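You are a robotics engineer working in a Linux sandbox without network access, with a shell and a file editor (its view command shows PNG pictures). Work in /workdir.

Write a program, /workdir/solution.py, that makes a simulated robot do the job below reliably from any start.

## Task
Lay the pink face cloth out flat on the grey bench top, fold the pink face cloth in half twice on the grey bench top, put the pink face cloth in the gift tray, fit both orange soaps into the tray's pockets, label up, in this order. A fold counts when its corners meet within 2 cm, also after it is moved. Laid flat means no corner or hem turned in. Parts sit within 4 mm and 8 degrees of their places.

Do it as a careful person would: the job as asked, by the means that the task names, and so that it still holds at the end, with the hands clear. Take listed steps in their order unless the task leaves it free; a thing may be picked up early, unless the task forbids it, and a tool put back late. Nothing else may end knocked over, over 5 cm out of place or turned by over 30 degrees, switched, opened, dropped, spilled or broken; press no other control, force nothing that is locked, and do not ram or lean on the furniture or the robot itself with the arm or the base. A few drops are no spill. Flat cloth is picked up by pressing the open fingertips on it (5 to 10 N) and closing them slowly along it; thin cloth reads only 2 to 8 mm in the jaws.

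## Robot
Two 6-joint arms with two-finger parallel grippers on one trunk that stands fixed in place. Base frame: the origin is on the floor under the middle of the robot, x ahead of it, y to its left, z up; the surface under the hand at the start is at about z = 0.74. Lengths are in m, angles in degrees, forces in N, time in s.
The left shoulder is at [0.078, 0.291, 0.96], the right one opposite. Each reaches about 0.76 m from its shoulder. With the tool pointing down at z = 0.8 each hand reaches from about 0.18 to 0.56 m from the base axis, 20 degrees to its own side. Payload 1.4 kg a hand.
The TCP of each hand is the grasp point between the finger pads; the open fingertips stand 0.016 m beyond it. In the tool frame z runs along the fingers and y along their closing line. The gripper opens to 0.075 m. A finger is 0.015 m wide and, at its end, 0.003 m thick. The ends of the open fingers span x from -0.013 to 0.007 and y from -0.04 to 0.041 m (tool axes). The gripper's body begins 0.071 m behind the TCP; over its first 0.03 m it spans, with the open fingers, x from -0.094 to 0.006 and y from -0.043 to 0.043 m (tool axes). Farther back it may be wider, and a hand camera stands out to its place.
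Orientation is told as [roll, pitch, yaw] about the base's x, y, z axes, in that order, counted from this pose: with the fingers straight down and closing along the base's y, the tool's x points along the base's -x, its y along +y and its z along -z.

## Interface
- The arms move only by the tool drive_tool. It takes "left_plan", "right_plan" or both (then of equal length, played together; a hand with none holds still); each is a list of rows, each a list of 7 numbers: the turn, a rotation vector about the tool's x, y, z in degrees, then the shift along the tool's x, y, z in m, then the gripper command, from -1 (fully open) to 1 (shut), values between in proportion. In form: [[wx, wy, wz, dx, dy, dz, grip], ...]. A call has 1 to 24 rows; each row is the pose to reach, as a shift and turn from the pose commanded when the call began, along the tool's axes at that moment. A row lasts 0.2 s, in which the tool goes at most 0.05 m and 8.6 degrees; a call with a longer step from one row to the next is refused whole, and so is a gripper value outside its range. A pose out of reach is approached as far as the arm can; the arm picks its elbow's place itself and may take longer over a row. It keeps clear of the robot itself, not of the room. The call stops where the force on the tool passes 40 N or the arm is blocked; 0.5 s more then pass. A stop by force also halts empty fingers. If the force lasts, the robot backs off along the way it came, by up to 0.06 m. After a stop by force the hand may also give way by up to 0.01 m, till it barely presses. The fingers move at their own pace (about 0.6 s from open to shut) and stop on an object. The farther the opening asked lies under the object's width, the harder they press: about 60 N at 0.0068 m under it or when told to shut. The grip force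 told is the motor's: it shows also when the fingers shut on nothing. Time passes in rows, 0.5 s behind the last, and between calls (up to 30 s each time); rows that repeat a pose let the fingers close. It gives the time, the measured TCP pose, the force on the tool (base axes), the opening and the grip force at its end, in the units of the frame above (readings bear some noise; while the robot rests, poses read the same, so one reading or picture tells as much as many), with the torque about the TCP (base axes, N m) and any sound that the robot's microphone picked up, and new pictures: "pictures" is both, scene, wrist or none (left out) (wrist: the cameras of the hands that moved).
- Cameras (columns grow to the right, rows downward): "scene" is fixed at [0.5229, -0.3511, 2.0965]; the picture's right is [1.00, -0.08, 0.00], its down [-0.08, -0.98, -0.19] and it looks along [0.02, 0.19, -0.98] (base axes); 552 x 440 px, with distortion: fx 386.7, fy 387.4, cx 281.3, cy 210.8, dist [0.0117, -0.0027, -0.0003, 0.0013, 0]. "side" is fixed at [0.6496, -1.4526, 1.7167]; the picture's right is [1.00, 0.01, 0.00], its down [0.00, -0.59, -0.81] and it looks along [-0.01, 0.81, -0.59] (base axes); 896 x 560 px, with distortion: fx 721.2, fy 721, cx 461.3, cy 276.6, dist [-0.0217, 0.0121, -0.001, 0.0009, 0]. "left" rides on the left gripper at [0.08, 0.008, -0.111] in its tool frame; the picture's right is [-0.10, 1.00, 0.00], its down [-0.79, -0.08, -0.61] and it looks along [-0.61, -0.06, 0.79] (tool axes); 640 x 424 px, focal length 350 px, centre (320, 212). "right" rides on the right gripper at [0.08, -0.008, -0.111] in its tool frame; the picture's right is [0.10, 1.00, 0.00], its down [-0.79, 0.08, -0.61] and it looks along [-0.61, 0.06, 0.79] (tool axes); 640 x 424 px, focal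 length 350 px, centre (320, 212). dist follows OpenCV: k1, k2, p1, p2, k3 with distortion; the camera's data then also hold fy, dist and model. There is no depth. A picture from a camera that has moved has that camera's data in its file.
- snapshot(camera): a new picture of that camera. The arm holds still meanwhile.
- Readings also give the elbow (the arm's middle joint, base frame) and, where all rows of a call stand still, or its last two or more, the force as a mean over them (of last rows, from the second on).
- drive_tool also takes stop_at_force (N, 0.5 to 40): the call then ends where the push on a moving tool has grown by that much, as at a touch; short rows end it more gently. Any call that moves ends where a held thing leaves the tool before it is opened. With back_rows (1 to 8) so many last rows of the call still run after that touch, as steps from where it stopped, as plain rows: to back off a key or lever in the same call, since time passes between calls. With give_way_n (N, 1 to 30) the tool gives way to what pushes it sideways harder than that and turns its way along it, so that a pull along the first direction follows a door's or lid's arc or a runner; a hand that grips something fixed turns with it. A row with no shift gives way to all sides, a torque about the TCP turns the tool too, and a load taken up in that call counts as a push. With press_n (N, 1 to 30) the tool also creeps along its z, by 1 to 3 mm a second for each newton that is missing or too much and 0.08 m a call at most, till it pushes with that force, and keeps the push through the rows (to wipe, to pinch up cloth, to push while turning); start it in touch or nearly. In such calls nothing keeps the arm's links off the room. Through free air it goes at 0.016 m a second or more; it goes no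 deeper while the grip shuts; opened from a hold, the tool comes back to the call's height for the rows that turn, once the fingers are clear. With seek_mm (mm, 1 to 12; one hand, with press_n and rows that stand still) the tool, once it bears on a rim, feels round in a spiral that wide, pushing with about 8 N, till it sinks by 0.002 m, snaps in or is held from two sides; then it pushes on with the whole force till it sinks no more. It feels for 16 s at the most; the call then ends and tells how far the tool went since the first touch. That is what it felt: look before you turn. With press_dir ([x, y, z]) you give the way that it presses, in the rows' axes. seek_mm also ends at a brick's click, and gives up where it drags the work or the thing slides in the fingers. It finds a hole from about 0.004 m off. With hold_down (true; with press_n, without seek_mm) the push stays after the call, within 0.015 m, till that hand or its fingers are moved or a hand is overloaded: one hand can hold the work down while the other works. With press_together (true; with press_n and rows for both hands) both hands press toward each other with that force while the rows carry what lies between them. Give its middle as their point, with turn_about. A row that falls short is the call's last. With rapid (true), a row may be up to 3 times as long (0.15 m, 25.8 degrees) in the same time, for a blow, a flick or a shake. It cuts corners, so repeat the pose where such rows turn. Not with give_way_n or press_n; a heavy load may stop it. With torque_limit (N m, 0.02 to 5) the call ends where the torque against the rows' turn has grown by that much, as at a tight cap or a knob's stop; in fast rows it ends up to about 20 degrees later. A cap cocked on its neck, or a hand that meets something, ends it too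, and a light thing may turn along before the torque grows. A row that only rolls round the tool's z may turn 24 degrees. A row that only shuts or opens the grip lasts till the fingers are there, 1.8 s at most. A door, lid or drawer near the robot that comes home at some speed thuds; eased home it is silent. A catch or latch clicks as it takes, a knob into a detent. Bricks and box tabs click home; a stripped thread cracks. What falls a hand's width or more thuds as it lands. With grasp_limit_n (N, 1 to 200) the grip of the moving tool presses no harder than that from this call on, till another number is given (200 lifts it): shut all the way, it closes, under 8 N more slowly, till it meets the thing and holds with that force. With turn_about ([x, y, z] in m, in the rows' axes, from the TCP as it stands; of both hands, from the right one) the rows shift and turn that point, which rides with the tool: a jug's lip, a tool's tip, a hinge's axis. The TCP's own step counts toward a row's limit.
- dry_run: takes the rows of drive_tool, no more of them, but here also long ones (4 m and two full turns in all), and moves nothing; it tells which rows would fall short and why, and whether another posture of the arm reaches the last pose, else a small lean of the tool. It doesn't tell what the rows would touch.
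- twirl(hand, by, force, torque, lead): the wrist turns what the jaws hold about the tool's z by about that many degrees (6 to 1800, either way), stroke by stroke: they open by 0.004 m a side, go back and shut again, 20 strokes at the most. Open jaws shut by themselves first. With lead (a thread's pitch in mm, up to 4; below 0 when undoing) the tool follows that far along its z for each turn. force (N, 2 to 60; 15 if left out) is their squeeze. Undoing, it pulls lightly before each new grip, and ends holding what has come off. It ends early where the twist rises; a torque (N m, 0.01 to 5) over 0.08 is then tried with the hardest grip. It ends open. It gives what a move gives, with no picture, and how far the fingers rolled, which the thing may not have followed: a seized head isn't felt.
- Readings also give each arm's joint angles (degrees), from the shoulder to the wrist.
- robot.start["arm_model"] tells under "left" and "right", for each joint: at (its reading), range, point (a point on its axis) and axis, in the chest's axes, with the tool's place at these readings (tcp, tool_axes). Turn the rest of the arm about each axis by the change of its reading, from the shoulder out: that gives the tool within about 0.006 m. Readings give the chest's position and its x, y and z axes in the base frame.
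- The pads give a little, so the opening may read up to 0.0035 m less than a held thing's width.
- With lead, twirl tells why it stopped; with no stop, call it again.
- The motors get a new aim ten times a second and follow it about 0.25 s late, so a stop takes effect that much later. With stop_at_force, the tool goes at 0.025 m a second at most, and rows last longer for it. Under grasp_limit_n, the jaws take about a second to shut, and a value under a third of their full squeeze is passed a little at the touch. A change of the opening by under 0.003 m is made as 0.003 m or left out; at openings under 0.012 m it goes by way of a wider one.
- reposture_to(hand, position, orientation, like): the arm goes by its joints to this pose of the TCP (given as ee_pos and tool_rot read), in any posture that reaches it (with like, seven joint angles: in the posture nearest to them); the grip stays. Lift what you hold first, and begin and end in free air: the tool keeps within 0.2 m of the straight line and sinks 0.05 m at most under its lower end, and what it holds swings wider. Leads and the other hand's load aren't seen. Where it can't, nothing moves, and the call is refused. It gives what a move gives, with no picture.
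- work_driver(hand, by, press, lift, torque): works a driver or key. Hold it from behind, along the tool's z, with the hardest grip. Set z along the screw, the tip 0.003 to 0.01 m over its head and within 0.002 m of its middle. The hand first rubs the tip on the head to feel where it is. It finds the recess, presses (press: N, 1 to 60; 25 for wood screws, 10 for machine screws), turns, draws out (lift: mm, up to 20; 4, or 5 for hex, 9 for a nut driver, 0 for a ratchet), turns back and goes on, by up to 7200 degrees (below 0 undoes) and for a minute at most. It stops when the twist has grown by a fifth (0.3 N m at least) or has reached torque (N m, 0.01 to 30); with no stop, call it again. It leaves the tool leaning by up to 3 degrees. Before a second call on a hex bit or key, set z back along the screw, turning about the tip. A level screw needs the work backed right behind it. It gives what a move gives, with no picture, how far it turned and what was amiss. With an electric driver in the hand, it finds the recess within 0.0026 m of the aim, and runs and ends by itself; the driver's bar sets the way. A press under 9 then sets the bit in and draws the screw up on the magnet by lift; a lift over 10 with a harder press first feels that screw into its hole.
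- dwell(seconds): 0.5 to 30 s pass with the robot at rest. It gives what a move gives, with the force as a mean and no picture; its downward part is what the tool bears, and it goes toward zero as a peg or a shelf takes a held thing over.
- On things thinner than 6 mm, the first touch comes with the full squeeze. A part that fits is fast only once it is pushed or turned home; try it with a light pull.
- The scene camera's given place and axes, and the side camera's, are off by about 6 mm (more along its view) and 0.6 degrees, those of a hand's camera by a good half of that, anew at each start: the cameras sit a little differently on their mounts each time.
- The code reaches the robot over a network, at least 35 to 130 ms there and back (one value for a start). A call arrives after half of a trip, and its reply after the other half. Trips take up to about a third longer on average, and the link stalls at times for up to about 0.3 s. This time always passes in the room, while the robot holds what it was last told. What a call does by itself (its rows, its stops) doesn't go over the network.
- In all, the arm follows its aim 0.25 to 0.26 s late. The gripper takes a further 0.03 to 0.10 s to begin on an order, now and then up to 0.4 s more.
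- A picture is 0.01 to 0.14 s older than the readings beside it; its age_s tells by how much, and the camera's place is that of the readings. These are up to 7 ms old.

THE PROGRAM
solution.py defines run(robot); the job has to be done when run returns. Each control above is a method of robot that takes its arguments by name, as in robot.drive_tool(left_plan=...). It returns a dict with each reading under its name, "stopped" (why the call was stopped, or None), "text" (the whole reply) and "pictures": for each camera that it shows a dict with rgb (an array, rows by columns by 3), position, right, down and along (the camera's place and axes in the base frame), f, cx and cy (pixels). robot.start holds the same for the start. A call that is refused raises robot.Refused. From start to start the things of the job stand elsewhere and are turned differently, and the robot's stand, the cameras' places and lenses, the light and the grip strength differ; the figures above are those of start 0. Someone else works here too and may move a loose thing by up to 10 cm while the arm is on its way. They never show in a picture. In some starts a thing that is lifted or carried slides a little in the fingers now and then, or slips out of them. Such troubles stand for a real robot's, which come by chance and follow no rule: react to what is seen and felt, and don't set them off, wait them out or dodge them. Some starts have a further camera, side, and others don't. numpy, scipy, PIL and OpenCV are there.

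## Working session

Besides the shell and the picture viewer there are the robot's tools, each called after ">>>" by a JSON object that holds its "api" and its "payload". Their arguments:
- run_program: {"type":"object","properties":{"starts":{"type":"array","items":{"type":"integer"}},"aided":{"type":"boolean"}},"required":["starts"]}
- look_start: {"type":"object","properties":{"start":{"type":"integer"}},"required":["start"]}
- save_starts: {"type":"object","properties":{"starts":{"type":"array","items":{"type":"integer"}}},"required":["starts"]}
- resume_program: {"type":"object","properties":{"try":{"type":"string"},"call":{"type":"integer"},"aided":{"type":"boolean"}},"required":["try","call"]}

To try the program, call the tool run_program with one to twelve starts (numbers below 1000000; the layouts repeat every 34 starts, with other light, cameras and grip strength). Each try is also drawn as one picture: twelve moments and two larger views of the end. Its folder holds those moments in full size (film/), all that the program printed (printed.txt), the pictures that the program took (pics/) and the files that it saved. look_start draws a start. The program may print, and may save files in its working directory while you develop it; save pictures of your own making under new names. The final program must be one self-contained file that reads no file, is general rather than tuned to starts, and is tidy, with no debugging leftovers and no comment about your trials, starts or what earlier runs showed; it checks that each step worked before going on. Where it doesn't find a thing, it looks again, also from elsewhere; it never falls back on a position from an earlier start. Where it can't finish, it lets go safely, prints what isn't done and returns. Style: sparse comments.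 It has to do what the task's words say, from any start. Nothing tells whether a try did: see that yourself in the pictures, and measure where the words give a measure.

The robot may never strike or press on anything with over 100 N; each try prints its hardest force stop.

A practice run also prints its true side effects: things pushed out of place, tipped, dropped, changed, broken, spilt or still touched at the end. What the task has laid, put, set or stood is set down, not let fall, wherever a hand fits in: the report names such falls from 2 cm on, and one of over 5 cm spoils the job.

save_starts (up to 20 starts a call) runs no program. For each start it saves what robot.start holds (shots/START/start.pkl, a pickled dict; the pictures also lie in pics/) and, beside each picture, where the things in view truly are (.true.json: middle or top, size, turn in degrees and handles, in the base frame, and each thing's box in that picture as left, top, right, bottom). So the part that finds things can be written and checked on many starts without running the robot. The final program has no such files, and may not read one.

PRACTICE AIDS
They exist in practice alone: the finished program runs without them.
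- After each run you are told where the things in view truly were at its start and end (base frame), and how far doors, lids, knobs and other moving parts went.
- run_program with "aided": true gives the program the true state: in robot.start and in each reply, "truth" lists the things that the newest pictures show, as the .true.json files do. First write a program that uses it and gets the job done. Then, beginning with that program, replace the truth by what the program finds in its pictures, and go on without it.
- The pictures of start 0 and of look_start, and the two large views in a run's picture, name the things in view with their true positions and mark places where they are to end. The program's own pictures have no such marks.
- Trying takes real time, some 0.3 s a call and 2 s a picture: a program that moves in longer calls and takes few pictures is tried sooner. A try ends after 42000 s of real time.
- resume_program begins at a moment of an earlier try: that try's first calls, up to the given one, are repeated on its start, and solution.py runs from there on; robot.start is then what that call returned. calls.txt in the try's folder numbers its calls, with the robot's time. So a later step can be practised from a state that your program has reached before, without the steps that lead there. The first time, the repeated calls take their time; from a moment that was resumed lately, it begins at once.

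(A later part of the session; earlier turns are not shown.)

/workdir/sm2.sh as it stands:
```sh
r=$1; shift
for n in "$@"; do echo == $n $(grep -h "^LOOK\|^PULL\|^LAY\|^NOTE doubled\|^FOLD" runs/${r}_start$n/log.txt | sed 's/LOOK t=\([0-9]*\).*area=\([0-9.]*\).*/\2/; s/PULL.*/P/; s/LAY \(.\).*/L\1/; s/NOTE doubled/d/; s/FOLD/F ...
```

```bash
cd /workdir; cat src/e_cloth.py
```

```text
# ---------------------------------------------------------------- the cloth

# The height of the cloth's silhouette by its layers; 3 stands for a heap.
EDGE = {1: 0.003, 2: 0.013, 3: 0.009, 4: 0.02}
BED_LEVEL = TRAY[2] + BED[2]


class Spot:
    """A pinch at `at`, steered by the outline's point `mark`.

    At an edge, one finger pins the cloth there while the other sweeps the edge `inward` against it;
    the hand leans as it closes, so that the sweeping finger stays `step` below the pinning one.
    """

    def __init__(self, at, mark, R, inward=None, step=0.0, trim=0.0):
        self.at, self.mark, self.R, self.inward, self.step, self.trim = at, mark, R, inward, step, trim

    def pads(self, pose, width):
        """The ends of the pinning and of the sweeping finger."""
        p, R = pose
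        half = width / 2 * R[:, 1] * np.sign(R[:2, 1] @ self.inward)
        return tips(p, R) + half, tips(p, R) - half

    def stop(self, width, height, rock=0.0):
        """The fingertips' middle at an opening, with the lower one at a height, and the orientation."""
        if self.inward is None:
            return self.at, height, width, self.R
        lean = self.trim + math.asin(min((self.step + rock) / max(width, 0.016), 0.64))
        R = turn_of(-lean * np.r_[left_of(self.inward), 0]) @ self.R
        back = width / 2 * R[:2, 1] * np.sign(R[:2, 1] @ self.inward)
        return self.at - back, height + width / 2 * abs(R[2, 1]), width, R


def pair_of_grasps(places, options, room):
    """The cheapest orientations for both hands that keep them apart: (cost, orientations), or None."""
    left, right = (options[h][:50] for h in HANDS)
    for cost, *turns in sorted(((a[0] + b[0], a[1], b[1]) for a in left for b in right), key=lambda p: p[0]):
        if gap_between(*[(over(places[h], 0, R), R) for h, R in zip(HANDS, turns)]) > room:
            return cost, dict(zip(HANDS, turns))
    return None


def swing_of(point, centre, to):
    """How far the cloth turns, like a trailer, when it is dragged by a point, and how much it may buckle."""
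    angle = wrap(bearing(centre - point) - bearing(point - to))
    left = math.atan(math.tan(math.radians(angle / 2)) * math.exp(-norm(to - point) / 0.25))
    return 2 * math.degrees(left) - angle, max(abs(angle) - 65, 0)


def landing(tray, turn, off):
    """Where a pinch, `off` the packet's middle, ends on the tray's bed, and the way to the packet's spine."""
    trail = heading(bearing(tray[1][:, 0]) + turn)
    return points_of(tray, BED)[:2] + (off[0] + 0.004) * trail + off[1] * left_of(trail), trail


class Cloth:
    def __init__(self, rig):
        self.rig = rig
        self.shift = {h: np.zeros(2) for h in HANDS}
        self.floor = dict.fromkeys(HANDS, 0.0)
        self.sighted = set()
        self.tried, self.doubled = [], []
        self.tray = None
        self.near = np.array([0.31, 0.15])
        self.ahead = np.array([1.0, 0.0])
        self.spine = left_of(self.ahead)

    def place(self, x, y):
        """A point of the work area, counted from the middle of its near side."""
        return self.near + x * self.ahead + y * left_of(self.ahead)

    def look(self):
        """The cloth's outline, with the hands out of the way; also keeps the work area clear of the tray."""
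        self.tray = self.rig.search(find_tray, 'the tray')
        outline = self.rig.search(find_cloth, 'the cloth')
        self.near[1] = np.clip(points_of(self.tray, CUBE * TRAY)[:, 1].max() + 0.2, 0.15, 0.26)
        dev_outline(outline)  #DEV
        return outline

    def sight(self, hand, points, mark, radius=0.035, search=0.04, z=0.003):
        """Update where this hand finds what an outline shows; returns the change, or None."""
        change = match_outline(self.rig.hand_view(hand), points + self.shift[hand], mark + self.shift[hand],
                               radius, search if hand in self.sighted else 0.06, z)
        log('  sight', hand, None if change is None else (change * 1000).round(), (self.shift[hand] * 1000).round(), DBG.pop('match', ''))  #DEV
        if change is not None:
            self.shift[hand] = self.shift[hand] + change
            self.sighted.add(hand)
            for other in set(HANDS) - self.sighted:
                self.shift[other] = 0.7 * self.shift[hand]
        return change

    def paths(self, ways, turns=None):
        """Poses that take the fingertips through stops (xy, height, opening, orientation), the wrists leaning apart."""
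        paths = {h: [] for h in ways}
        for stops in zip(*ways.values()):
            axis = np.r_[left_of(unit(stops[0][0] - stops[-1][0])), 0]
            for tilt in np.radians(np.arange(0, 25, 2)):
                poses = [leaning(h, stop[0] + self.shift[h], stop[1],
                                 turn_of(SIGN[h] * tilt * axis) @ (stop[3] if len(stop) > 3 else turns[h]))
                         for h, stop in zip(ways, stops)]
                if len(poses) < 2 or gap_between(*poses) > 0.028:
                    break
            for hand, pose, stop in zip(ways, poses, stops):
                paths[hand].append((*pose, stop[2] if len(stop) > 2 else None))
        return paths

    def hover(self, shape, spots, width, layers, radius=0.035):
        """Bring the open fingers over the spots as the hands' own cameras see them."""
        rig, height = self.rig, 0.014 + 0.005 * layers

        def above(z):
            return self.paths({h: [s.stop(width, z)] for h, s in spots.items()})

        high = {h: path[0][:2] for h, path in above(height + 0.055).items()}
        if not rig.travel(high, width, then=above(height + 0.022), hold=1, pictures='wrist'):
            return False
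        for look in range(3):
            changes = [self.sight(h, shape, s.mark, radius, z=EDGE[layers]) for h, s in spots.items()]
            if any(c is None for c in changes):
                self.shift, self.sighted = {h: np.zeros(2) for h in HANDS}, set()
                return False
            if look and max(map(norm, changes)) < 0.008:
                break
            if not rig.move(above(height), step=0.012, hold=1, check=True):
                return False
            rig.settle(list(spots), 0.003, 2)
            rig.stay(list(spots), pictures='wrist')
        return True

    def gauge(self, hand, shape, spot, layers):
        """Note the point of the cloth on which the inner finger has come down; returns how far it is off."""
        p, R = self.rig.pose(hand)
        pad = spot.pads((p, R), self.rig.width(hand))[0]
        level = pad[2] + min(0.007 * R[2, 0], -0.013 * R[2, 0]) - BENCH
        self.floor[hand] = level - 0.0015 * layers
        change = self.sight(hand, shape, spot.mark, 0.022, 0.02, level + EDGE[layers] - EDGE[1])
        if change is not None and layers > 1:
            # The finger's dent bends the edges ahead, so only the nearest one is trusted.
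            self.shift[hand] = self.shift[hand] - change + (change @ spot.inward) * spot.inward
        off, spot.at = pad[:2] - self.shift[hand] - spot.at, pad[:2] - self.shift[hand]
        log(f'  gauge {hand[0]} in={off @ spot.inward * 1000:.1f} side={off @ left_of(spot.inward) * 1000:.1f} level={level * 1000:.1f}')  #DEV
        return off

    def pinch(self, shape, spots, width, layers=1, exact=False, push=6.0, level=0.0):
        """Pinch the cloth at the spots; False if it is not there or not caught."""
        rig = self.rig
        if not self.hover(shape, spots, width, layers):
            return False

        def close(hands, widths, lift=0.0, rock=0.0, **options):
            paths = self.paths({h: [s.stop(w, level + lift + 0.001, rock) for w in widths] for h, s in spots.items()})
            return rig.move({h: paths[h] for h in hands}, **options)

        def touch(rock, finger, **options):
            """Bear down on one finger alone; returns the heights at which it is read."""
            close(spots, [width], 0.003 if finger else 0.003 * layers, rock, step=0.008)
            close(spots, [width], 0.0, rock, push=4.0, hold=2, **options)
            dev_show(rig, list(spots), 'touch')  #DEV
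            return {h: s.pads(rig.pose(h), width)[finger][2] for h, s in spots.items()}

        if exact:
            bench, clear = touch(0.007, 1), 0.004 + 0.005 * layers
            for tries in range(3):
                shifts, wanted = dict(self.shift), {h: s.at for h, s in spots.items()}
                close(spots, [width], clear, -0.005, step=0.012)
                cloth = touch(-0.005, 0, pictures='wrist')
                offs = {h: self.gauge(h, shape, s, layers) for h, s in spots.items()}
                if tries == 2 or all(abs(offs[h] @ s.inward) < 0.005 and norm(offs[h]) < 0.01 for h, s in spots.items()):
                    break
                log('NOTE again')  #DEV
                close(spots, [width], clear, -0.005, step=0.012)
                for hand, spot in spots.items():
                    spot.at, self.shift[hand] = wanted[hand], shifts[hand] - 0.8 * offs[hand]
            bias = 0.001 if layers < 4 else -0.003
            for hand, spot in spots.items():
                spot.trim = np.clip(cloth[hand] - bench[hand] - spot.step - bias, -0.005, 0.005) / width
                log(f'  LEVEL {hand[0]} layers={layers} bench={(bench[hand] - BENCH) * 1000:.1f} step={(cloth[hand] - bench[hand]) * 1000:.1f} trim={math.degrees(spot.trim):.1f}')  #DEV
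        elif not close(spots, [width], step=0.008):
            return False
        # Small changes of the opening get lost, so the last one is large.
        widths = [*np.linspace(width, 0.013, math.ceil((width - 0.013) / 0.0045) + 1), 0.0012 * exact]
        if not close(spots, widths, push=push, hold=3):
            close(spots, [0], push=push, hold=2)
        dev_show(rig, list(spots), 'pinch')  #DEV
        slack = [h for h in spots if rig.squeeze(h) < 5]
        if slack:
            close(slack, [0.008, 0], push=push, hold=3)
            dev_show(rig, slack, 'regrip')  #DEV
        return all(rig.width(h) > 0.001 for h in spots)

    def carry(self, ways, turns=None, step=0.02, **options):
        """Take the fingertips through their stops; False if the cloth is lost on the way."""
        done = self.rig.move(self.paths(ways, turns), step=step, check=True, **options)
        dev_show(self.rig, list(ways), 'carry')  #DEV
        return done and all(self.rig.width(h) > 0.0008 for h in ways)

    def let_go(self):
        """Bring whatever is held down to the bench, open and lift off."""
        rig, width = self.rig, 0.045
        paths = {}
        for hand in HANDS:
            p, R = rig.arms[hand].goal
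            if tips(p, R)[2] > BENCH + 0.045 and 0.0008 < rig.width(hand) < 0.025:
                paths[hand] = [(*leaning(hand, tips(p, R)[:2], 0.04, R), None)]
        if paths:
            rig.move(paths)
        poses = {h: rig.arms[h].goal for h in HANDS if rig.arms[h].width < 0.025}
        if poses:
            rig.move({h: [(p + f * width / 2 * abs(R[2, 1]) * UP, R, f * width) for f in (0.3, 0.65, 1)]
                      for h, (p, R) in poses.items()}, hold=1)
        rig.rise(HANDS, 0.1)

    def attempt(self, step, *details):
        """Make a step, let go whatever comes of it, and look again."""
        if NOW[0] > VAR['cap']: raise TimeoutError  #DEV
        try:
            step(*details)
        except (Failed, self.rig.robot.Refused) as why:
            print(f'A step was cut short: {why}')
            log('NOTE cut short', why)  #DEV
        self.let_go()
        return self.look()

    # Spreading

    def staleness(self, xy):
        return sum(norm(xy - old) < 0.03 for old in self.tried[-10:] + 4 * self.doubled)

    def hems(self, outline):
        """Pairs of corners that may be the ends of one hem: (doubt, corner, next corner), the likeliest first."""
        corners = [c for c in outline.corners if sum(norm(c.xy - old) < 0.045 for old in self.doubled) < 2]
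        found = []
        for i, a in enumerate(corners):
            for b in (corners[(i + k) % len(corners)] for k in (1, 2, 3)[:len(corners) - 1]):
                length = norm(b.xy - a.xy)
                doubt = (abs(length - CLOTH) + outline.bulge(a, b)
                         + 0.002 * (max(a.angle - 100, 0) + max(b.angle - 100, 0)))
                if doubt < 0.065 and length < CLOTH + 0.02:
                    found.append((1000 * doubt + 5 * (self.staleness(a.xy) + self.staleness(b.xy)), a, b))
        return sorted(found, key=lambda f: f[0])

    def lay_stop(self, hand, x, z):
        return self.place(0.025 + x, SIGN[hand] * (CLOTH / 2 - 0.018)), z

    def hem_holds(self, a, b):
        """Ways for both hands to take a hem by its ends: (cost, spots, orientations at the end)."""
        inward = left_of(unit(b.xy - a.xy))
        for pair, by_edge in itertools.product(((a, b), (b, a)), (True, False)):
            ends, side = dict(zip(HANDS, pair)), unit(pair[0].xy - pair[1].xy)
            square = wrap(bearing(left_of(self.ahead)) - bearing(side))
            if abs(square) > 92:
                continue
            if by_edge:
                places = {h: c.xy - SIGN[h] * 0.018 * side + 0.012 * inward for h, c in ends.items()}
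                options = {h: grasps(h, places[h] + self.shift[h], along(inward, 7), 20) for h in HANDS}
            else:
                places = {h: c.xy + 0.02 * c.inward for h, c in ends.items()}
                options = {h: grasps(h, places[h] + self.shift[h], across(c.inward), 40) for h, c in ends.items()}
            for hand in HANDS:
                xy, z = self.lay_stop(hand, 0, 0)
                finals = [tool(yaw_of(R) + square, 12) for _, R in options[hand]]
                options[hand] = [o for o, R in zip(options[hand], finals)
                                 if abs(wrap(yaw_of(R) - bearing(xy - base_of(hand)[:2]))) < 106]
            found = pair_of_grasps(places, options, 0.025)
            if found:
                cost, turns = found
                spots = {h: Spot(places[h] + 0.016 * inward, c.xy, turns[h], inward) if by_edge
                         else Spot(places[h], c.xy, turns[h]) for h, c in ends.items()}
                cost = (0.2 * cost + 0.1 * abs(square) + 0.5 * max(abs(square) - 68, 0)
                        + (0 if by_edge else 15 + 20 * (pair[0] is b)))
                yield cost, spots, {h: tool(yaw_of(turns[h]) + square, 12) for h in HANDS}

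    def hang_and_lay(self, outline, spots, turns):
        """Lift a hem till the cloth hangs free, then draw it down flat toward the robot."""
        log('LAY', 'corner' if spots['left'].inward is None else 'edge', *[s.mark.round(2) for s in spots.values()])  #DEV

        def ways(*stops):
            return {h: [self.lay_stop(h, x, z) for x, z in stops] for h in HANDS}

        self.tried += [s.mark for s in spots.values()]
        if not (self.pinch(outline.points, spots, 0.044)
                and self.carry({h: [(s.at, 0.04)] for h, s in spots.items()}, {h: s.R for h, s in spots.items()})):
< truncated lines 284-394 >
...ine):
                moves, best, idle = [(self.shake_out,)], 0.0, -1
            else:
                moves = list(itertools.islice(self.moves(outline), stuck // 2 + 1))
            move, *details = moves[stuck // 2 % len(moves)]
            before, outline = outline, self.attempt(move, outline, *details)
            stuck, idle = stuck + 1 if outline.is_like(before) else 0, idle + 1
        raise Failed('the cloth does not lie flat')

    # Folding

    def frame_of(self, outline, ahead=None):
        """The outline's corners, near left, near right, far right, far left, and its axes."""
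        quad = outline.quad()
        quad = np.roll(quad, -int(np.argmin((quad + np.roll(quad, -1, 0)) @ (self.ahead if ahead is None else ahead))), 0)
        return quad, unit(quad[2] + quad[3] - quad[0] - quad[1]), unit(quad[0] + quad[3] - quad[1] - quad[2])

    def steady(self, hand, *poses, least=-12):
        """Orientations of one pitch for the fingertips at places (xy, yaw, roll), or None."""
        for pitch in sorted(range(least, 45, 2), key=abs):
            turns = [tool(yaw, pitch, roll) for _, yaw, roll in poses]
            places = [xy + self.shift[hand] for xy, *_ in poses]
            if all(reaches(hand, over(xy + k * unit(xy - base_of(hand)[:2]), z, R), R)
                   for xy, R in zip(places, turns) for k, z in ((-0.006, -0.02), (0.012, 0), (0.012, 0.04))):
                return turns
        return None

    def near_corners(self, outline):
        """The pinches for the first fold, if the flat cloth lies well for it."""
        quad, u, v = self.frame_of(outline)
        if norm((quad[0] + quad[1]) / 2 - self.near) > 0.07 or u @ self.ahead < 0.95:
            return None
        spots = {}
        for hand, corner in zip(HANDS, quad):
            s = SIGN[hand]
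            at, yaw = corner - s * 0.022 * v + 0.036 * u, bearing(-s * v)
            turns = self.steady(hand, (at - 0.019 * u, yaw, s * 5), (corner - s * 0.022 * v + 0.13 * u, yaw, 0), least=14)
            if not turns:
                return None
            spots[hand] = Spot(at, corner, turns[1], u, 0.003)
        return spots

    def unroll(self, pins, level, width, rock=0.0, sweep=0.0):
        """Undo a pinch: one finger pins the layers down while the other lets their edge out.

        The pinning finger leaves by a `sweep` over the edge, which lays it down if it still stands.
        """
        def stop(spot, w, z, out):
            xy, *rest = spot.stop(w, z, rock * w)
            return xy - out * sweep * spot.inward, *rest

        def stops(*steps):
            return {h: [stop(s, w, self.floor[h] + level + z, out) for w, z, out in steps] for h, s in pins.items()}

        widths = np.linspace(0.014, width, math.ceil((width - 0.014) / 0.009) + 1)
        self.carry(stops(*[(w, 0, 0) for w in widths]), hold=1)
        self.carry(stops((width, 0.009, 0), (width, 0.018, 0.1), (width, 0.025, 0.8), (width, 0.047, 1)))

    def lay_on(self, shape, marks, ends, turns, way, layers, sights):
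        """Bring held edges down on `ends` by sight, steeply so that nothing slides, and let them unroll.

        Each sight is (search, gain, limit, stops before it). The cameras look along the hem and judge
        that distance poorly, so what they find that way counts only up to the limit, and by the gain.
        """
        rig, start, side = self.rig, dict(self.shift), left_of(way)

        def approach(*stops, **options):
            return self.carry({h: [(xy - x * way, self.floor[h] + z) for x, z in stops] for h, xy in ends.items()},
                              turns, 0.015, hold=1, **options)

        for search, gain, limit, *stops in sights:
            if not approach(*stops):
                break
            if search < 0.03:
                rig.settle(list(ends), 0.002, 2)
            rig.stay(list(ends), pictures='wrist')
            for hand in ends:
                self.sight(hand, shape, marks[hand], 0.022, search, self.floor[hand] + EDGE[layers] + 0.001)
                aside = (self.shift[hand] - start[hand]) @ side
                self.shift[hand] = self.shift[hand] + (gain * np.clip(aside, -limit, limit) - aside) * side
            dev_track('lay', self, *VAR['uv'])  #DEV
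        else:
            level = 0.003 + 0.005 * layers
            pins = {h: Spot(xy - 0.003 * way, None, tool(yaw_of(turns[h]), pitch_of(turns[h])), -way)
                    for h, xy in ends.items()}
            if approach((0.005, 0.018 + 0.008 * layers), (0, 0.004 + 0.008 * layers)):
                self.carry({h: [(*s.stop(0.006, self.floor[h] + level)[:2], None, s.R)] for h, s in pins.items()},
                           None, 0.008, hold=1)
                self.unroll(pins, level, 0.04 + 0.006 * layers, -0.3, 0.03 * (layers == 1))
        self.shift = start

    def first_fold(self, outline):
        """Lift the near hem till the rest has slid closer, then lay it on the far hem."""
        log('FOLD1')  #DEV
        quad, u, v = self.frame_of(outline)
        dev_order(quad); VAR['uv'] = u, v  #DEV
        spots = self.near_corners(outline)
        if not self.pinch(quad, spots, 0.048, exact=True):
            return
        slid, ends = quad - 0.115 * u, {}
        marks, turns = dict(zip(HANDS, slid[:1:-1])), {h: s.R for h, s in spots.items()}
        for hand, spot in spots.items():
            grip = spot.at - spot.mark
            short = grip @ u + 0.002 + 0.008 * SIGN[hand]
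            # The upper layer is set off to the right, as the inner layers creep out in the second fold.
            ends[hand] = marks[hand] - short * u + (grip @ v - 0.013) * v
            log('BITE', hand, round(1000 * grip @ u), round(1000 * grip @ v), self.rig.width(hand))  #DEV
        if self.carry({h: [(s.at + 0.003 * u, 0.03), (s.at - 0.04 * u, 0.145)] for h, s in spots.items()}, turns):
            self.lay_on(slid, marks, ends, turns, u, 1, [(0.06, 1, 0.006, (0.11, 0.085), (0.1, 0.06)),
                                                         (0.04, 1, 0.02, (0.062, 0.075), (0.04, 0.068)),
                                                         (0.02, 1, 0.025, (0.022, 0.055), (0.012, 0.04))])

    def second_fold(self, outline, least):
        """Lay the strip's left end on its right one, if the jaws hold a thickness of at `least` that."""
        log('FOLD2')  #DEV
        rig, hand, bite, inset = self.rig, 'left', 0.039, 0.05
        quad, u, v = self.frame_of(outline)
        VAR['uv'] = u, v  #DEV
        left, right = unit(quad[0] - quad[3]), unit(quad[1] - quad[2])
        edge, end = quad[3] + inset * left, quad[2] + inset * right
        turns = self.steady(hand, (edge, bearing(u), 0), (end + bite * v, bearing(u), 0), least=0)
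        if not turns:
            return self.slide(quad, self.place(0.09, 0))
        spot = Spot(edge - bite * v, quad[3] + 0.5 * inset * left, turns[0], -v, 0.006)
        if not self.pinch(quad, {hand: spot}, bite + 0.014, 2, True, push=8.0):
            return
        grip = spot.at - edge
        end = end + grip - (0.003 + 2 * grip @ v) * v + 0.005 * u
        rise = [(spot.at + f * (end - spot.at), z) for f, z in ((0.3, 0.085), (0.45, 0.095))]
        if (self.carry({hand: [(spot.at - 0.004 * v, 0.025, None, spot.stop(0, 0)[3])]}) and rig.width(hand) > least
                and self.carry({hand: rise}, {hand: turns[0]}) and rig.width(hand) > least):
            self.lay_on(quad, {hand: quad[2]}, {hand: end}, {hand: turns[1]}, -v, 2,
                        [(0.06, 0.9, 0.012, (0.062, 0.096)), (0.04, 0.9, 0.018, (0.042, 0.088), (0.022, 0.07)),
                         (0.02, 0.9, 0.018, (0.011, 0.053))])
        else:
            log('NOTE thin', rig.width(hand))  #DEV
            # The lower layer is slipping out: draw the end back taut and let it settle.
            self.carry({hand: [(spot.at + 0.008 * v, 0.04, None, turns[0])]})
            self.carry({hand: [(spot.at + 0.02 * v, 0.04, 0.04), (spot.at + 0.035 * v, 0.05, 0.06)]},
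                       {hand: turns[0]}, 0.008)

    # Stowing

    def slide(self, quad, to):
        """Press the open fingers on the folded cloth and shift it as a whole."""
        log('SLIDE', quad.mean(0), to)  #DEV
        at = quad.mean(0)
        for hand in sorted(HANDS, key=lambda h: norm(at - base_of(h)[:2])):
            yaw = bearing(at - base_of(hand)[:2])
            turns = self.steady(hand, (at, yaw, 0), (to, yaw, 0))
            if turns:
                break
        else:
            raise Failed('the folded cloth is out of reach')
        turn = {hand: turns[0]}
        if (self.hover(quad, {hand: Spot(at, at, turns[0])}, 0.066, 4, 0.07)
                and self.carry({hand: [(at, 0.012)]}, turn, 0.01)
                and self.carry({hand: [(at, 0.009)]}, turn, push=5.0, hold=1)):
            self.carry({hand: [(to, 0.009)]}, turn, 0.01, push=5.0, hold=1)

    def in_tray(self, points):
        return (points - self.tray[0][:2]) @ self.tray[1][:2, :2]

    def overhang(self, points):
        """How far the points reach beyond the tray's bed."""
        return abs(self.in_tray(points) - BED[:2]).max() - HALF_BED

    def stow_plan(self, at, inward, off):
        """How best to pinch the packet at a place and land it: (orientation, turn in the tray), or None."""
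        hand, plans, yaw = 'right', [], bearing(inward) - 90
        poses = (at - 0.025 * inward, yaw, 8), (at, yaw, 40)
        for turn in (0, 90, 180, 270):
            end, trail = landing(self.tray, turn, off)
            azimuth, final = bearing(end - base_of(hand)[:2]), bearing(trail) - 90
            if abs(wrap(final - azimuth)) < 100:
                both = self.steady(hand, *poses, (end, final, 35), (end + 0.06 * trail, final, 40),
                                   (end - 0.025 * trail, final, 10), least=-4)
                turns = both or self.steady(hand, *poses, least=-4)
                if turns:
                    pitch = pitch_of(turns[0])
                    plans.append((abs(pitch) + 50 * (not both) + 0.1 * abs(wrap(final - yaw)), tool(yaw, pitch), turn))
        log('  plans', [(round(c), round(pitch_of(R)), t) for c, R, t in plans])  #DEV
        return min(plans, key=lambda p: p[0])[1:] if plans else None

    def stow(self, outline, bite, least):
        """Scoop the packet up beside its open corner and draw it down into the tray."""
        log('STOW')  #DEV
        rig, hand = self.rig, 'right'
        quad, u, v = self.frame_of(outline, self.spine)
        at, axes = quad[1] + 0.027 * unit(quad[0] - quad[1]) + bite * u, np.array([u, v])
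        plan = self.stow_plan(at, u, axes @ (at - quad.mean(0)))
        if not plan:
            return self.slide(quad, self.place(0.06, -0.07))
        R, turn = plan
        spot = Spot(at, quad[1] + 0.02 * v, R, u, 0.012)

        def goal(tray):
            end, trail = landing(tray, turn, axes @ (spot.at - quad.mean(0)))
            return Spot(end, None, rz(math.radians(bearing(trail) - bearing(u))) @ R, trail, 0.008, spot.trim)

        def down(*stops, **options):
            return self.carry({hand: [(end.at + x * end.inward, self.floor[hand] + BED_LEVEL + z, None,
                                       end.stop(0, 0, 0.004 * (z > 0.03))[3]) for x, z in stops]}, **options)

        def find_bed():
            shift, view = np.r_[self.shift[hand], 0], rig.hand_view(hand)
            view.hide_pink()
            seen = sight_tray(view, (self.tray[0] + shift, self.tray[1]))
            log('  tray', None if seen is None else (seen[0] - self.tray[0] - shift) * 1000, DBG); DBG.clear()  #DEV
            return seen

        end = goal(self.tray)
        above = self.paths({hand: [(end.at + 0.02 * end.inward, 0.1, None, end.stop(0, 0)[3])]})[hand][0][:2]
        rig.travel({hand: above}, 0.06, hold=1, pictures='wrist')
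        seen = find_bed()
        if not self.pinch(quad, {hand: spot}, bite + 0.018, 4, True, 8.0):
            return
        rig.stay([hand], pictures='wrist'); dev_state('held', u, v)  #DEV
        if rig.width(hand) < least:
            log('NOTE thin', rig.width(hand))  #DEV
            return self.unroll({hand: spot}, 0.013, bite + 0.012)
        end = goal(self.tray if seen is None else (seen[0] - np.r_[self.shift[hand], 0], seen[1]))
        if not (self.carry({hand: [(spot.at + x * u, z) for x, z in ((0.005, 0.045), (0.025, 0.095), (0.03, 0.15))]},
                           {hand: spot.stop(0, 0)[3]})
                and down((0.06, 0.15), step=0.025, hold=1, pictures='wrist')):
            return
        # The tray may have been moved meanwhile.
        seen = find_bed()
        if seen is not None:
            anew = goal((seen[0] - np.r_[self.shift[hand], 0], seen[1]))
            if norm(anew.at - end.at) > 0.025:
                log('NOTE tray moved', anew.at - end.at)  #DEV
                end = anew
                down((0.06, 0.15), step=0.025, hold=1)
        if (down((0.055, 0.105), (0.035, 0.069), (0.013, 0.044), step=0.012)
                and down((0.002, 0.029), (0, 0.022), step=0.01, hold=1)):
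            self.spine = end.inward
            rig.stay([hand], pictures='wrist'); dev_state('down', self.spine, left_of(self.spine))  #DEV
            self.unroll({hand: end}, 0.013 + BED_LEVEL, bite + 0.012)
            rig.stay([hand], pictures='wrist')  #DEV

    # The whole

    def fold(self, outline):
        """Fold the flat cloth twice."""
        outline = self.attempt(self.first_fold, outline)
        dev_state('fold1', *VAR['uv'])  #DEV
        for least in (0.0058, 0.0058, 0.0058, 0.003, 0.003):
            if not outline.is_folded(1, 0.5):
                break
            self.spine = left_of(self.frame_of(outline)[1])
            outline = self.attempt(self.second_fold, outline, least)
            dev_state('fold2', self.spine, left_of(self.spine))  #DEV
        return outline

    def put_in(self, outline):
        """Stow the packet as long as it lies folded on the bench."""
        for bite, least in ((0.046, 0.007), (0.052, 0.007), (0.052, 0.007), (0.052, 0.005), (0.052, 0.005)):
            if not outline.is_folded(0.5, 0.5) or self.touches_tray(outline):
                break
            outline = self.attempt(self.stow, outline, bite, least)
            dev_state('stow', self.spine, left_of(self.spine)); dev_tray(self, outline)  #DEV
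        return outline

    def touches_tray(self, outline):
        return (abs(self.in_tray(outline.points)) < TRAY[:2] - 0.004).all(1).any()

    def finish(self):
        """Spread, fold and stow the cloth, beginning anew whenever it comes undone."""
        outline = self.look()
        for rounds in range(8):
            outline = self.spread(outline, rounds and outline.area < 0.56 * CLOTH ** 2)
            outline = self.put_in(self.fold(outline))
            if outline.is_folded(0.5, 0.5) and self.overhang(outline.points) < 0.012:
                return
        raise Failed('the cloth does not lie folded in the tray')
```

```bash
cd /workdir; sed -n 280,398p src/e_cloth.py
```

```text
        self.tried += [s.mark for s in spots.values()]
        if not (self.pinch(outline.points, spots, 0.044)
                and self.carry({h: [(s.at, 0.04)] for h, s in spots.items()}, {h: s.R for h, s in spots.items()})):
            return
        # A thick hold may be a crease and not a corner: it is used only when met for the second time.
        doubled = [h for h in spots if self.rig.width(h) > 0.0056]
        if doubled and not self.doubled:
            log('NOTE doubled')  #DEV
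            self.doubled = [spots[h].mark for h in doubled]
            return
        self.doubled = 2 * [self.place(0, SIGN[h] * CLOTH / 2) for h in doubled]
        if self.carry(ways((0.15, 0.2), (0.26, 0.31), (0.34, 0.295)), turns, 0.03, hold=3):
            self.carry(ways((0.34, 0.275), (0.34, 0.275), (0.25, 0.24), (0.16, 0.165), (0.095, 0.09), (0.06, 0.055),
                            (0.035, 0.032), (0.015, 0.017), (0, 0.008)), turns, 0.12, rapid=True)

    def drags_to_bring(self, outline, a, b):
        """Drags by either end of a hem, costed by how well it then lies for both hands."""
        drags = []
        for corner, other, sign in ((a, b, 1), (b, a, -1)):
            for x in np.arange(0.0, 0.26, 0.03):
                for y in np.arange(-0.13, 0.2, 0.03):
                    to = self.place(x, y)
                    swing, buckle = swing_of(corner.xy, outline.centre, to)
                    if buckle < 20 and norm(to - corner.xy) > 0.05:
                        end = to + rz(math.radians(swing))[:2, :2] @ (other.xy - corner.xy)
                        cost = (norm(to - self.place(0.04, 0.13 * sign)) ** 2
                                + norm(end - self.place(0.04, -0.13 * sign)) ** 2
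                                + 20 * min((end - self.near) @ self.ahead + 0.03, 0) ** 2)
                        drags.append((cost + 0.01 * self.staleness(corner.xy) + 0.001 * buckle, corner, to))
        return drags

    def drags_to_open(self, outline):
        """Long outward drags, by the corners that look most like the cloth's own."""
        drags = []
        for corner in outline.corners:
            for x, y, cost in ((-0.03, 0.12, 0), (-0.03, 0.04, 3), (0, -0.12, 15), (0.24, 0.17, 45), (0.2, -0.1, 55)):
                to = self.place(x, y)
                way = to - corner.xy
                if norm(way) > 0.08:
                    cost += (2 * max(corner.angle - 100, 0) + 15 * self.staleness(corner.xy)
                             + 20 * unit(way) @ corner.inward + 250 * (corner.xy - outline.centre) @ self.ahead
                             + 200 * max(0.23 - norm(way), 0) + 1.5 * swing_of(corner.xy, outline.centre, to)[1])
                    drags.append((cost, corner, to))
        return drags

    def within_reach(self, drags):
        """For each corner its cheapest drag that a hand can make: (hand, spot, where to)."""
        options, done = {}, set()
        for _, corner, to in sorted(drags, key=lambda d: d[0]):
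            at = corner.xy + 0.02 * corner.inward
            if corner not in options:
                options[corner] = [(*o, h) for h in HANDS
                                   for o in grasps(h, at + self.shift[h], across(corner.inward), 60)[:1]]
            usable = [o for o in options[corner] if norm(to - base_of(o[2])[:2]) < 0.62]
            if usable and corner not in done:
                done.add(corner)
                _, R, hand = min(usable, key=lambda o: o[0])
                yield hand, Spot(at, corner.xy, R), to

    def drag(self, outline, hand, spot, to):
        self.tried.append(spot.mark)
        log('PULL', hand, spot.mark, to)  #DEV
        if self.pinch(outline.points, {hand: spot}, 0.044, 3):
            way, azimuth = to - spot.mark, bearing(to - base_of(hand)[:2])
            yaw = wrap(yaw_of(spot.R) - azimuth) + swing_of(spot.mark, outline.centre, to)[0]
            if self.carry({hand: [(spot.at + 0.15 * way, 0.04)]}, {hand: spot.R}, 0.03):
                self.doubled = []
                self.carry({hand: [(spot.at + 0.9 * way, 0.025), (spot.at + way, 0.007)]},
                           {hand: tool(azimuth + np.clip(yaw, -95, 95))}, 0.03)

    def shake_out(self, outline):
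        """Lift the cloth by one point till it hangs free, and draw it down over the work area."""
        holds = []
        for corner, depth in itertools.product(outline.corners, (0.025, 0.045, 0.07)):
            at = corner.xy + depth * corner.inward
            inside, outside = -self.overhang(at), (abs(self.in_tray(at)) - TRAY[:2]).max()
            for hand in HANDS if max(inside, outside) > 0.033 else ():
                holds += [(cost + 600 * depth + 25 * self.staleness(corner.xy), hand, Spot(at, corner.xy, R), inside > 0)
                          for cost, R in grasps(hand, at + self.shift[hand], across(corner.inward), 60)[:1]]
        if not holds:
            raise Failed('no hand can pinch the cloth')
        _, hand, spot, on_bed = min(holds, key=lambda h: h[0])
        log('SHAKE', hand, spot.at, on_bed)  #DEV
        self.tried.append(spot.mark)
        self.doubled = []
        far, near = self.place(0.22, 0.02 * SIGN[hand]), self.place(0, 0.02 * SIGN[hand])
        turn = {hand: tool(bearing(far - base_of(hand)[:2]))}
        if (self.pinch(outline.points, {hand: spot}, 0.044, 3, level=BED_LEVEL * on_bed)
                and self.carry({hand: [(spot.at, 0.1)]}, {hand: spot.R})
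                and self.carry({hand: [(spot.at, 0.33), (far, 0.4)]}, turn, 0.035, hold=4)):
            self.carry({hand: [(far, 0.3), ((far + near) / 2, 0.1), (near, 0.025), (near, 0.007)]}, turn, 0.035)

    def moves(self, outline):
        """The moves that may spread the cloth further, the best first."""
        hems = self.hems(outline) if outline.area > 0.56 * CLOTH ** 2 else []
        holds = [(doubt + cost, *hold) for doubt, *hem in hems[:4] for cost, *hold in self.hem_holds(*hem)]
        log('  holds', [round(h[0]) for h in holds], [round(h[0]) for h in hems])  #DEV
        for cost, *hold in sorted(holds, key=lambda h: h[0])[:3]:
            if cost < hems[0][0] + 55:
                yield self.hang_and_lay, *hold
        for drags in [self.drags_to_bring(outline, *hem[1:]) for hem in hems[:1]] + [self.drags_to_open(outline)]:
            for drag in self.within_reach(drags):
                yield self.drag, *drag
        yield self.shake_out,

    def spread(self, outline, tangled):
        """Work on the cloth till it lies flat where both hands can fold it."""
        stuck, best, idle = 0, 0.0, 6 * tangled
        for _ in range(40):
            if outline.is_flat() and self.near_corners(outline):
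                return outline
            if outline.area > best + 0.002:
                best, idle = outline.area, idle * (not best)
            if idle > 5 or self.touches_tray(outline):
                moves, best, idle = [(self.shake_out,)], 0.0, -1
            else:
                moves = list(itertools.islice(self.moves(outline), stuck // 2 + 1))
            move, *details = moves[stuck // 2 % len(moves)]
```

```bash
cd /workdir; W=170 sh sm2.sh 045 68 69 71 75 77 80 82 83 84 92 94 99
```

```text
== 68 0.40 P 0.77 Le 0.99 F1 0.50 F2 0.51 F2 0.27 0.25
  | [stopped in row 3 (left hand): the force on the tool passed its limit at 40 N (the readings are from after the stop); the commanded pose is now the measured one]
ST fold1 B-A[9,-9] C-D[5,-10] z [3,12,16,3] top 27 t=119
NOTE thin 0.0053
ST fold2 B-A[-9,-10] C-D[-8,-7] z [3,11,12,3] top 23 t=144
ST fold2 B[-9,-9] C[-6,-15] D[9,-10] max=18 z [3,9,19,26] top 43 t=182
STOW
  pinch   t=209 r rot=[40. -5. -4.] F=[-6. -7. 14.] w=0.0113 ff=59.3
ST held B[-8,-10] C[-17,-11] D[-11,-7] max=21 z [4,14,27,35] top 46 t=210
  tray None {rough: 0.2,tray: [0.24]}
ST stow B[-12,-4] C[-5,-15] D[8,-17] max=24 z [8,8,15,24] top 57 t=231
BED along -82.0 68.0 across -84.0 48.0 -0.013 
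== 69 0.42 P 0.80 P 0.60 Le 0.97 Le 1.01 F1 0.50 F2 0.26 0.25
ST fold1 B-A[-3,-12] C-D[3,-11] z [3,15,17,3] top 26 t=186
ST fold2 B[-11,2] C[-10,2] D[5,0] max=16 z [3,9,24,28] top 42 t=227
STOW
  pinch   t=256 r rot=[42. -4. -4.] F=[-7. -9. 18.] w=0.0108 ff=53.9
ST held B[1,-3] C[-8,-3] D[-2,-4] max=9 z [3,10,27,36] top 42 t=257
  tray None {rough: 0.19,tray: [0.29]}
ST stow B[-6,1] C[-12,6] D[5,0] max=18 z [8,13,22,27] top 47 t=277
BED along -69.0 76.0 across -84.0 52.0 -0.01 
== 71 0.36 P 0.45 P 0.69 P 0.84 Le 0.99 F1 0.50 F2 0.27 0.24 0.30 P 0.35 P 0.32 P 0.32 P 0.33 P 0.34 P 0.33 P 0.34
ST fold1 B-A[8,-2] C-D[0,-3] z [3,12,19,3] top 23 t=152
ST fold2 B[-1,-8] C[-15,-13] D[2,-8] max=20 z [3,7,15,24] top 39 t=193
STOW
  pinch   t=213 r rot=[ 44. -10.  -3.] F=[-6. -6. 16.] w=0.0104 ff=49.1
ST held B[0,-8] C[-8,-18] D[-7,-10] max=20 z [3,9,25,33] top 42 t=214
  tray None {rough: 0.17,tray: [0.05]}
ST stow B[-53,-64] C[-74,-65] D[-59,-63] max=98 z [8,8,14,22] top 64 t=234
BED along -25.0 117.0 across -92.0 45.0 0.019 
  | [stopped in row 7 (left hand): the held thing left the tool; the commanded pose is now the measured one]
  | EXC ion.py",line 1892,in run
== 75 0.40 P 0.79 Le 1.01 F1 0.51 F2 0.28 0.27
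ST fold1 B-A[-2,-15] C-D[13,-16] z [3,13,16,3] top 22 t=123
ST fold2 B[-15,2] C[-17,-10] D[-9,7] max=20 z [3,7,19,25] top 47 t=162
STOW
  pinch   t=184 r rot=[40. -5. -1.] F=[-5. -5. 14.] w=0.0085 ff=48.0
ST held B[3,3] C[-12,-6] D[-8,-1] max=17 z [7,13,31,33] top 39 t=185
  tray None {rough: 0.22,tray: [0.33,0.35,0.33,0.34,0.33,0.35,0.3,0.09,0.32,0.34]}
ST stow B[-8,-8] C[-23,-13] D[-15,-5] max=27 z [8,10,15,34] top 47 t=206
BED along -83.0 72.0 across -96.0 46.0 -0.001 
== 77 0.38 P 0.79 P 0.82 Lc 1.00 F1 0.51 F2 0.28 0.28
ST fold1 B-A[-7,-16] C-D[-3,-9] z [3,13,9,3] top 23 t=149
ST fold2 B[-12,6] C[-23,-8] D[-13,-6] max=24 z [3,7,13,23] top 37 t=185
STOW
  pinch   t=208 r rot=[ 42. -14. -11.] F=[-5. -7. 13.] w=0.0085 ff=30.5
ST held B[2,6] C[-2,-7] D[-9,-4] max=15 z [6,22,25,41] top 41 t=209
  tray None {rough: 0.15,tray: [0.2]}
ST stow B[-16,25] C[-37,19] D[-33,20] max=41 z [33,11,8,19] top 46 t=229
BED along -55.0 90.0 across -104.0 44.0 0.007 
== 80 0.39 P 0.79 Lc 0.99 F1 0.51 F2 0.28 0.24
  | [stopped in row 8 (left hand): the held thing left the tool; the commanded pose is now the measured one]
ST fold1 B-A[4,-5] C-D[-16,-6] z [3,15,9,3] top 24 t=123
ST fold2 B[-6,-4] C[-5,-20] D[6,-19] max=21 z [3,8,13,25] top 39 t=163
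STOW
  pinch   t=184 r rot=[42. -1.  1.] F=[-6. -7. 16.] w=0.009 ff=36.2
ST held B[0,-7] C[-14,-26] D[-8,-25] max=30 z [9,11,30,31] top 40 t=185
  tray None {rough: 0.23,tray: [0.3,0.32,0.33,0.32,0.33,0.32,0.33,0.32,0.32,0.32]}
ST stow B[-11,-2] C[-11,-20] D[0,-21] max=23 z [12,10,14,24] top 53 t=205
BED along -61.0 95.0 across -90.0 48.0 -0.007 
== 82 0.50 P 0.77 Le 1.02 F1 0.51 F2 0.26 0.25
ST fold1 B-A[0,-15] C-D[13,-13] z [3,15,16,3] top 25 t=106
ST fold2 B[-14,-3] C[-14,-4] D[-7,9] max=15 z [3,7,18,24] top 45 t=143
STOW
  pinch   t=164 r rot=[ 42. -15.  -9.] F=[-4. -6. 14.] w=0.0085 ff=57.9
ST held B[2,-6] C[-7,-5] D[-7,5] max=14 z [7,9,18,39] top 44 t=165
  tray None {rough: 0.19,tray: [0.21]}
ST stow B[-5,-12] C[-21,-13] D[-18,-6] max=25 z [8,8,23,35] top 42 t=186
BED along -75.0 74.0 across -88.0 55.0 -0.009 
== 83 0.49 P 0.78 P 0.83 Lc 1.01 F1 0.53 F2 0.27 0.23
  | [stopped in row 3 (left hand): the held thing left the tool; the commanded pose is now the measured one]
ST fold1 B-A[6,-5] C-D[-9,-10] z [3,15,16,3] top 24 t=148
ST fold2 B[-6,-4] C[-8,2] D[7,-7] max=17 z [3,8,19,26] top 41 t=183
STOW
  sight right None [17.  8.] 0.86
  pinch   t=204 r rot=[ 43. -15.  -2.] F=[-5. -8. 14.] w=0.0086 ff=33.3
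ST held B[-2,-5] C[-19,2] D[-9,-7] max=19 z [8,15,37,32] top 39 t=205
  tray None {rough: 0.18,tray: [0.03]}
ST stow B[-11,-13] C[-18,-6] D[-5,-20] max=21 z [10,8,24,37] top 52 t=224
BED along -51.0 94.0 across -71.0 63.0 -0.002 
== 84 0.37 P 0.78 Le 1.00 F1 0.50 F2 0.27 0.26
ST fold1 B-A[9,2] C-D[-4,-1] z [3,17,18,3] top 23 t=110
ST fold2 B[-1,-11] C[-14,-16] D[4,-13] max=21 z [3,7,16,26] top 39 t=150
STOW
  sight right None [-11.  34.] 0.89
  pinch   t=175 r rot=[ 43. -15.  -2.] F=[-6. -7. 14.] w=0.0092 ff=54.0
ST held B[-3,-9] C[-13,-15] D[-13,-18] max=23 z [6,10,24,30] top 37 t=176
  tray None {rough: 0.17,tray: [0.05]}
ST stow B[6,-13] C[-12,-15] D[2,-19] max=19 z [8,8,15,24] top 46 t=198
BED along -69.0 83.0 across -89.0 49.0 -0.008 
== 92 0.38 P 0.61 Le 0.65 Le d 0.66 Le 1.00 F1 0.52 F2 0.28 0.24
NOTE cut short the right hand cannot reach [0.72,0.09]
ST fold1 B-A[-12,-7] C-D[-9,-11] z [3,18,9,5] top 18 t=194
ST fold2 B[-5,10] C[-12,-4] D[-1,-14] max=24 z [3,9,21,25] top 35 t=233
STOW
  pinch   t=256 r rot=[ 40. -14. -13.] F=[-5. -6. 13.] w=0.0097 ff=57.6
ST held B[-2,11] C[-10,-4] D[-7,-18] max=29 z [15,20,25,37] top 37 t=257
  tray None {rough: 0.21,tray: [0.19,0.08,0.08,0.06,0.07,0.08,0.08,0.09,0.06,0.07]}
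ST stow B[-8,2] C[-18,-9] D[-1,-25] max=28 z [9,18,19,14] top 53 t=279
BED along -72.0 80.0 across -91.0 48.0 -0.006 
== 94 0.39 P 0.50 P 0.73 P 0.81 Le 1.03 F1 0.52 F2 0.28 0.25
  | [stopped in row 3 (left hand): the force on the tool passed its limit at 40 N (the readings are from after the stop); the commanded pose is now the measured one]
ST fold1 B-A[19,7] C-D[8,-7] z [3,10,8,4] top 24 t=180
ST fold2 B[3,-20] C[-6,-23] D[8,-20] max=24 z [3,5,16,23] top 42 t=222
STOW
  pinch   t=248 r rot=[ 42. -11.   2.] F=[-6. -7. 14.] w=0.0084 ff=52.0
ST held B[-11,-12] C[-18,-20] D[-12,-18] max=27 z [7,3,23,27] top 43 t=249
  tray None {rough: 0.21,tray: [0.15,0.09,0.1,0.1,0.1,0.09,0.1,0.09,0.09,0.09]}
ST stow B[-21,-13] C[-27,-18] D[-11,-23] max=33 z [12,8,15,24] top 51 t=271
BED along -86.0 66.0 across -91.0 43.0 -0.006 
== 99 0.43 P 0.80 P 0.80 Lc 0.88 Le 1.02 F1 0.54 F2 0.29 0.25 0.23 0.24 0.23 0.26 0.24 0.23
ST fold1 B-A[13,-8] C-D[22,-7] z [3,9,10,4] top 21 t=195
ST fold2 B[-8,-11] C[-14,-19] D[3,5] max=29 z [3,5,15,27] top 41 t=233
STOW
  sight right None [ 4. 12.] 0.62
  pinch   t=255 r rot=[ 46. -14.  -6.] F=[-5. -8. 15.] w=0.0084 ff=57.0
ST held B[-2,-19] C[-16,-24] D[-11,-11] max=29 z [9,11,25,30] top 40 t=256
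  tray None {rough: 0.11,tray: [0.02]}
ST stow B[-17,-13] C[-29,-19] D[-14,-8] max=34 z [32,24,38,50] top 57 t=277
BED along 6.0 149.0 across -161.0 -17.0 0.064 
  pinch   t=292 r rot=[  1. -16.  21.] F=[-2. -0. 15.] w=0.0089 ff=33.3
NOTE cut short the right hand cannot reach [0.54,0.21]
  pinch   t=316 r rot=[  0. -16.  31.] F=[ 1. -1. 15.] w=0.0084 ff=33.3
NOTE cut short the right hand cannot reach [0.53,0.22]
  pinch   t=350 r rot=[ -1. -12.  31.] F=[-3. -1. 13.] w=0.0084 ff=57.7
NOTE cut short the right hand cannot reach [0.54,0.20]
  pinch   t=384 r rot=[ -2. -16.  26.] F=[ 1. -0. 13.] w=0.007 ff=19.9
NOTE cut short the right hand cannot reach [0.52,0.22]
  pinch   t=408 r rot=[ 3. -8. 25.] F=[ 5.  4. 12.] w=0.0083 ff=54.8
NOTE cut short the right hand cannot reach [0.53,0.20]
  pinch   t=437 r rot=[ 2. -8. 24.] F=[ 3.  2. 11.] w=0.009 ff=59.8
NOTE cut short the right hand cannot reach [0.53,0.22]
  | EXC ion.py",line 1892,in run
```

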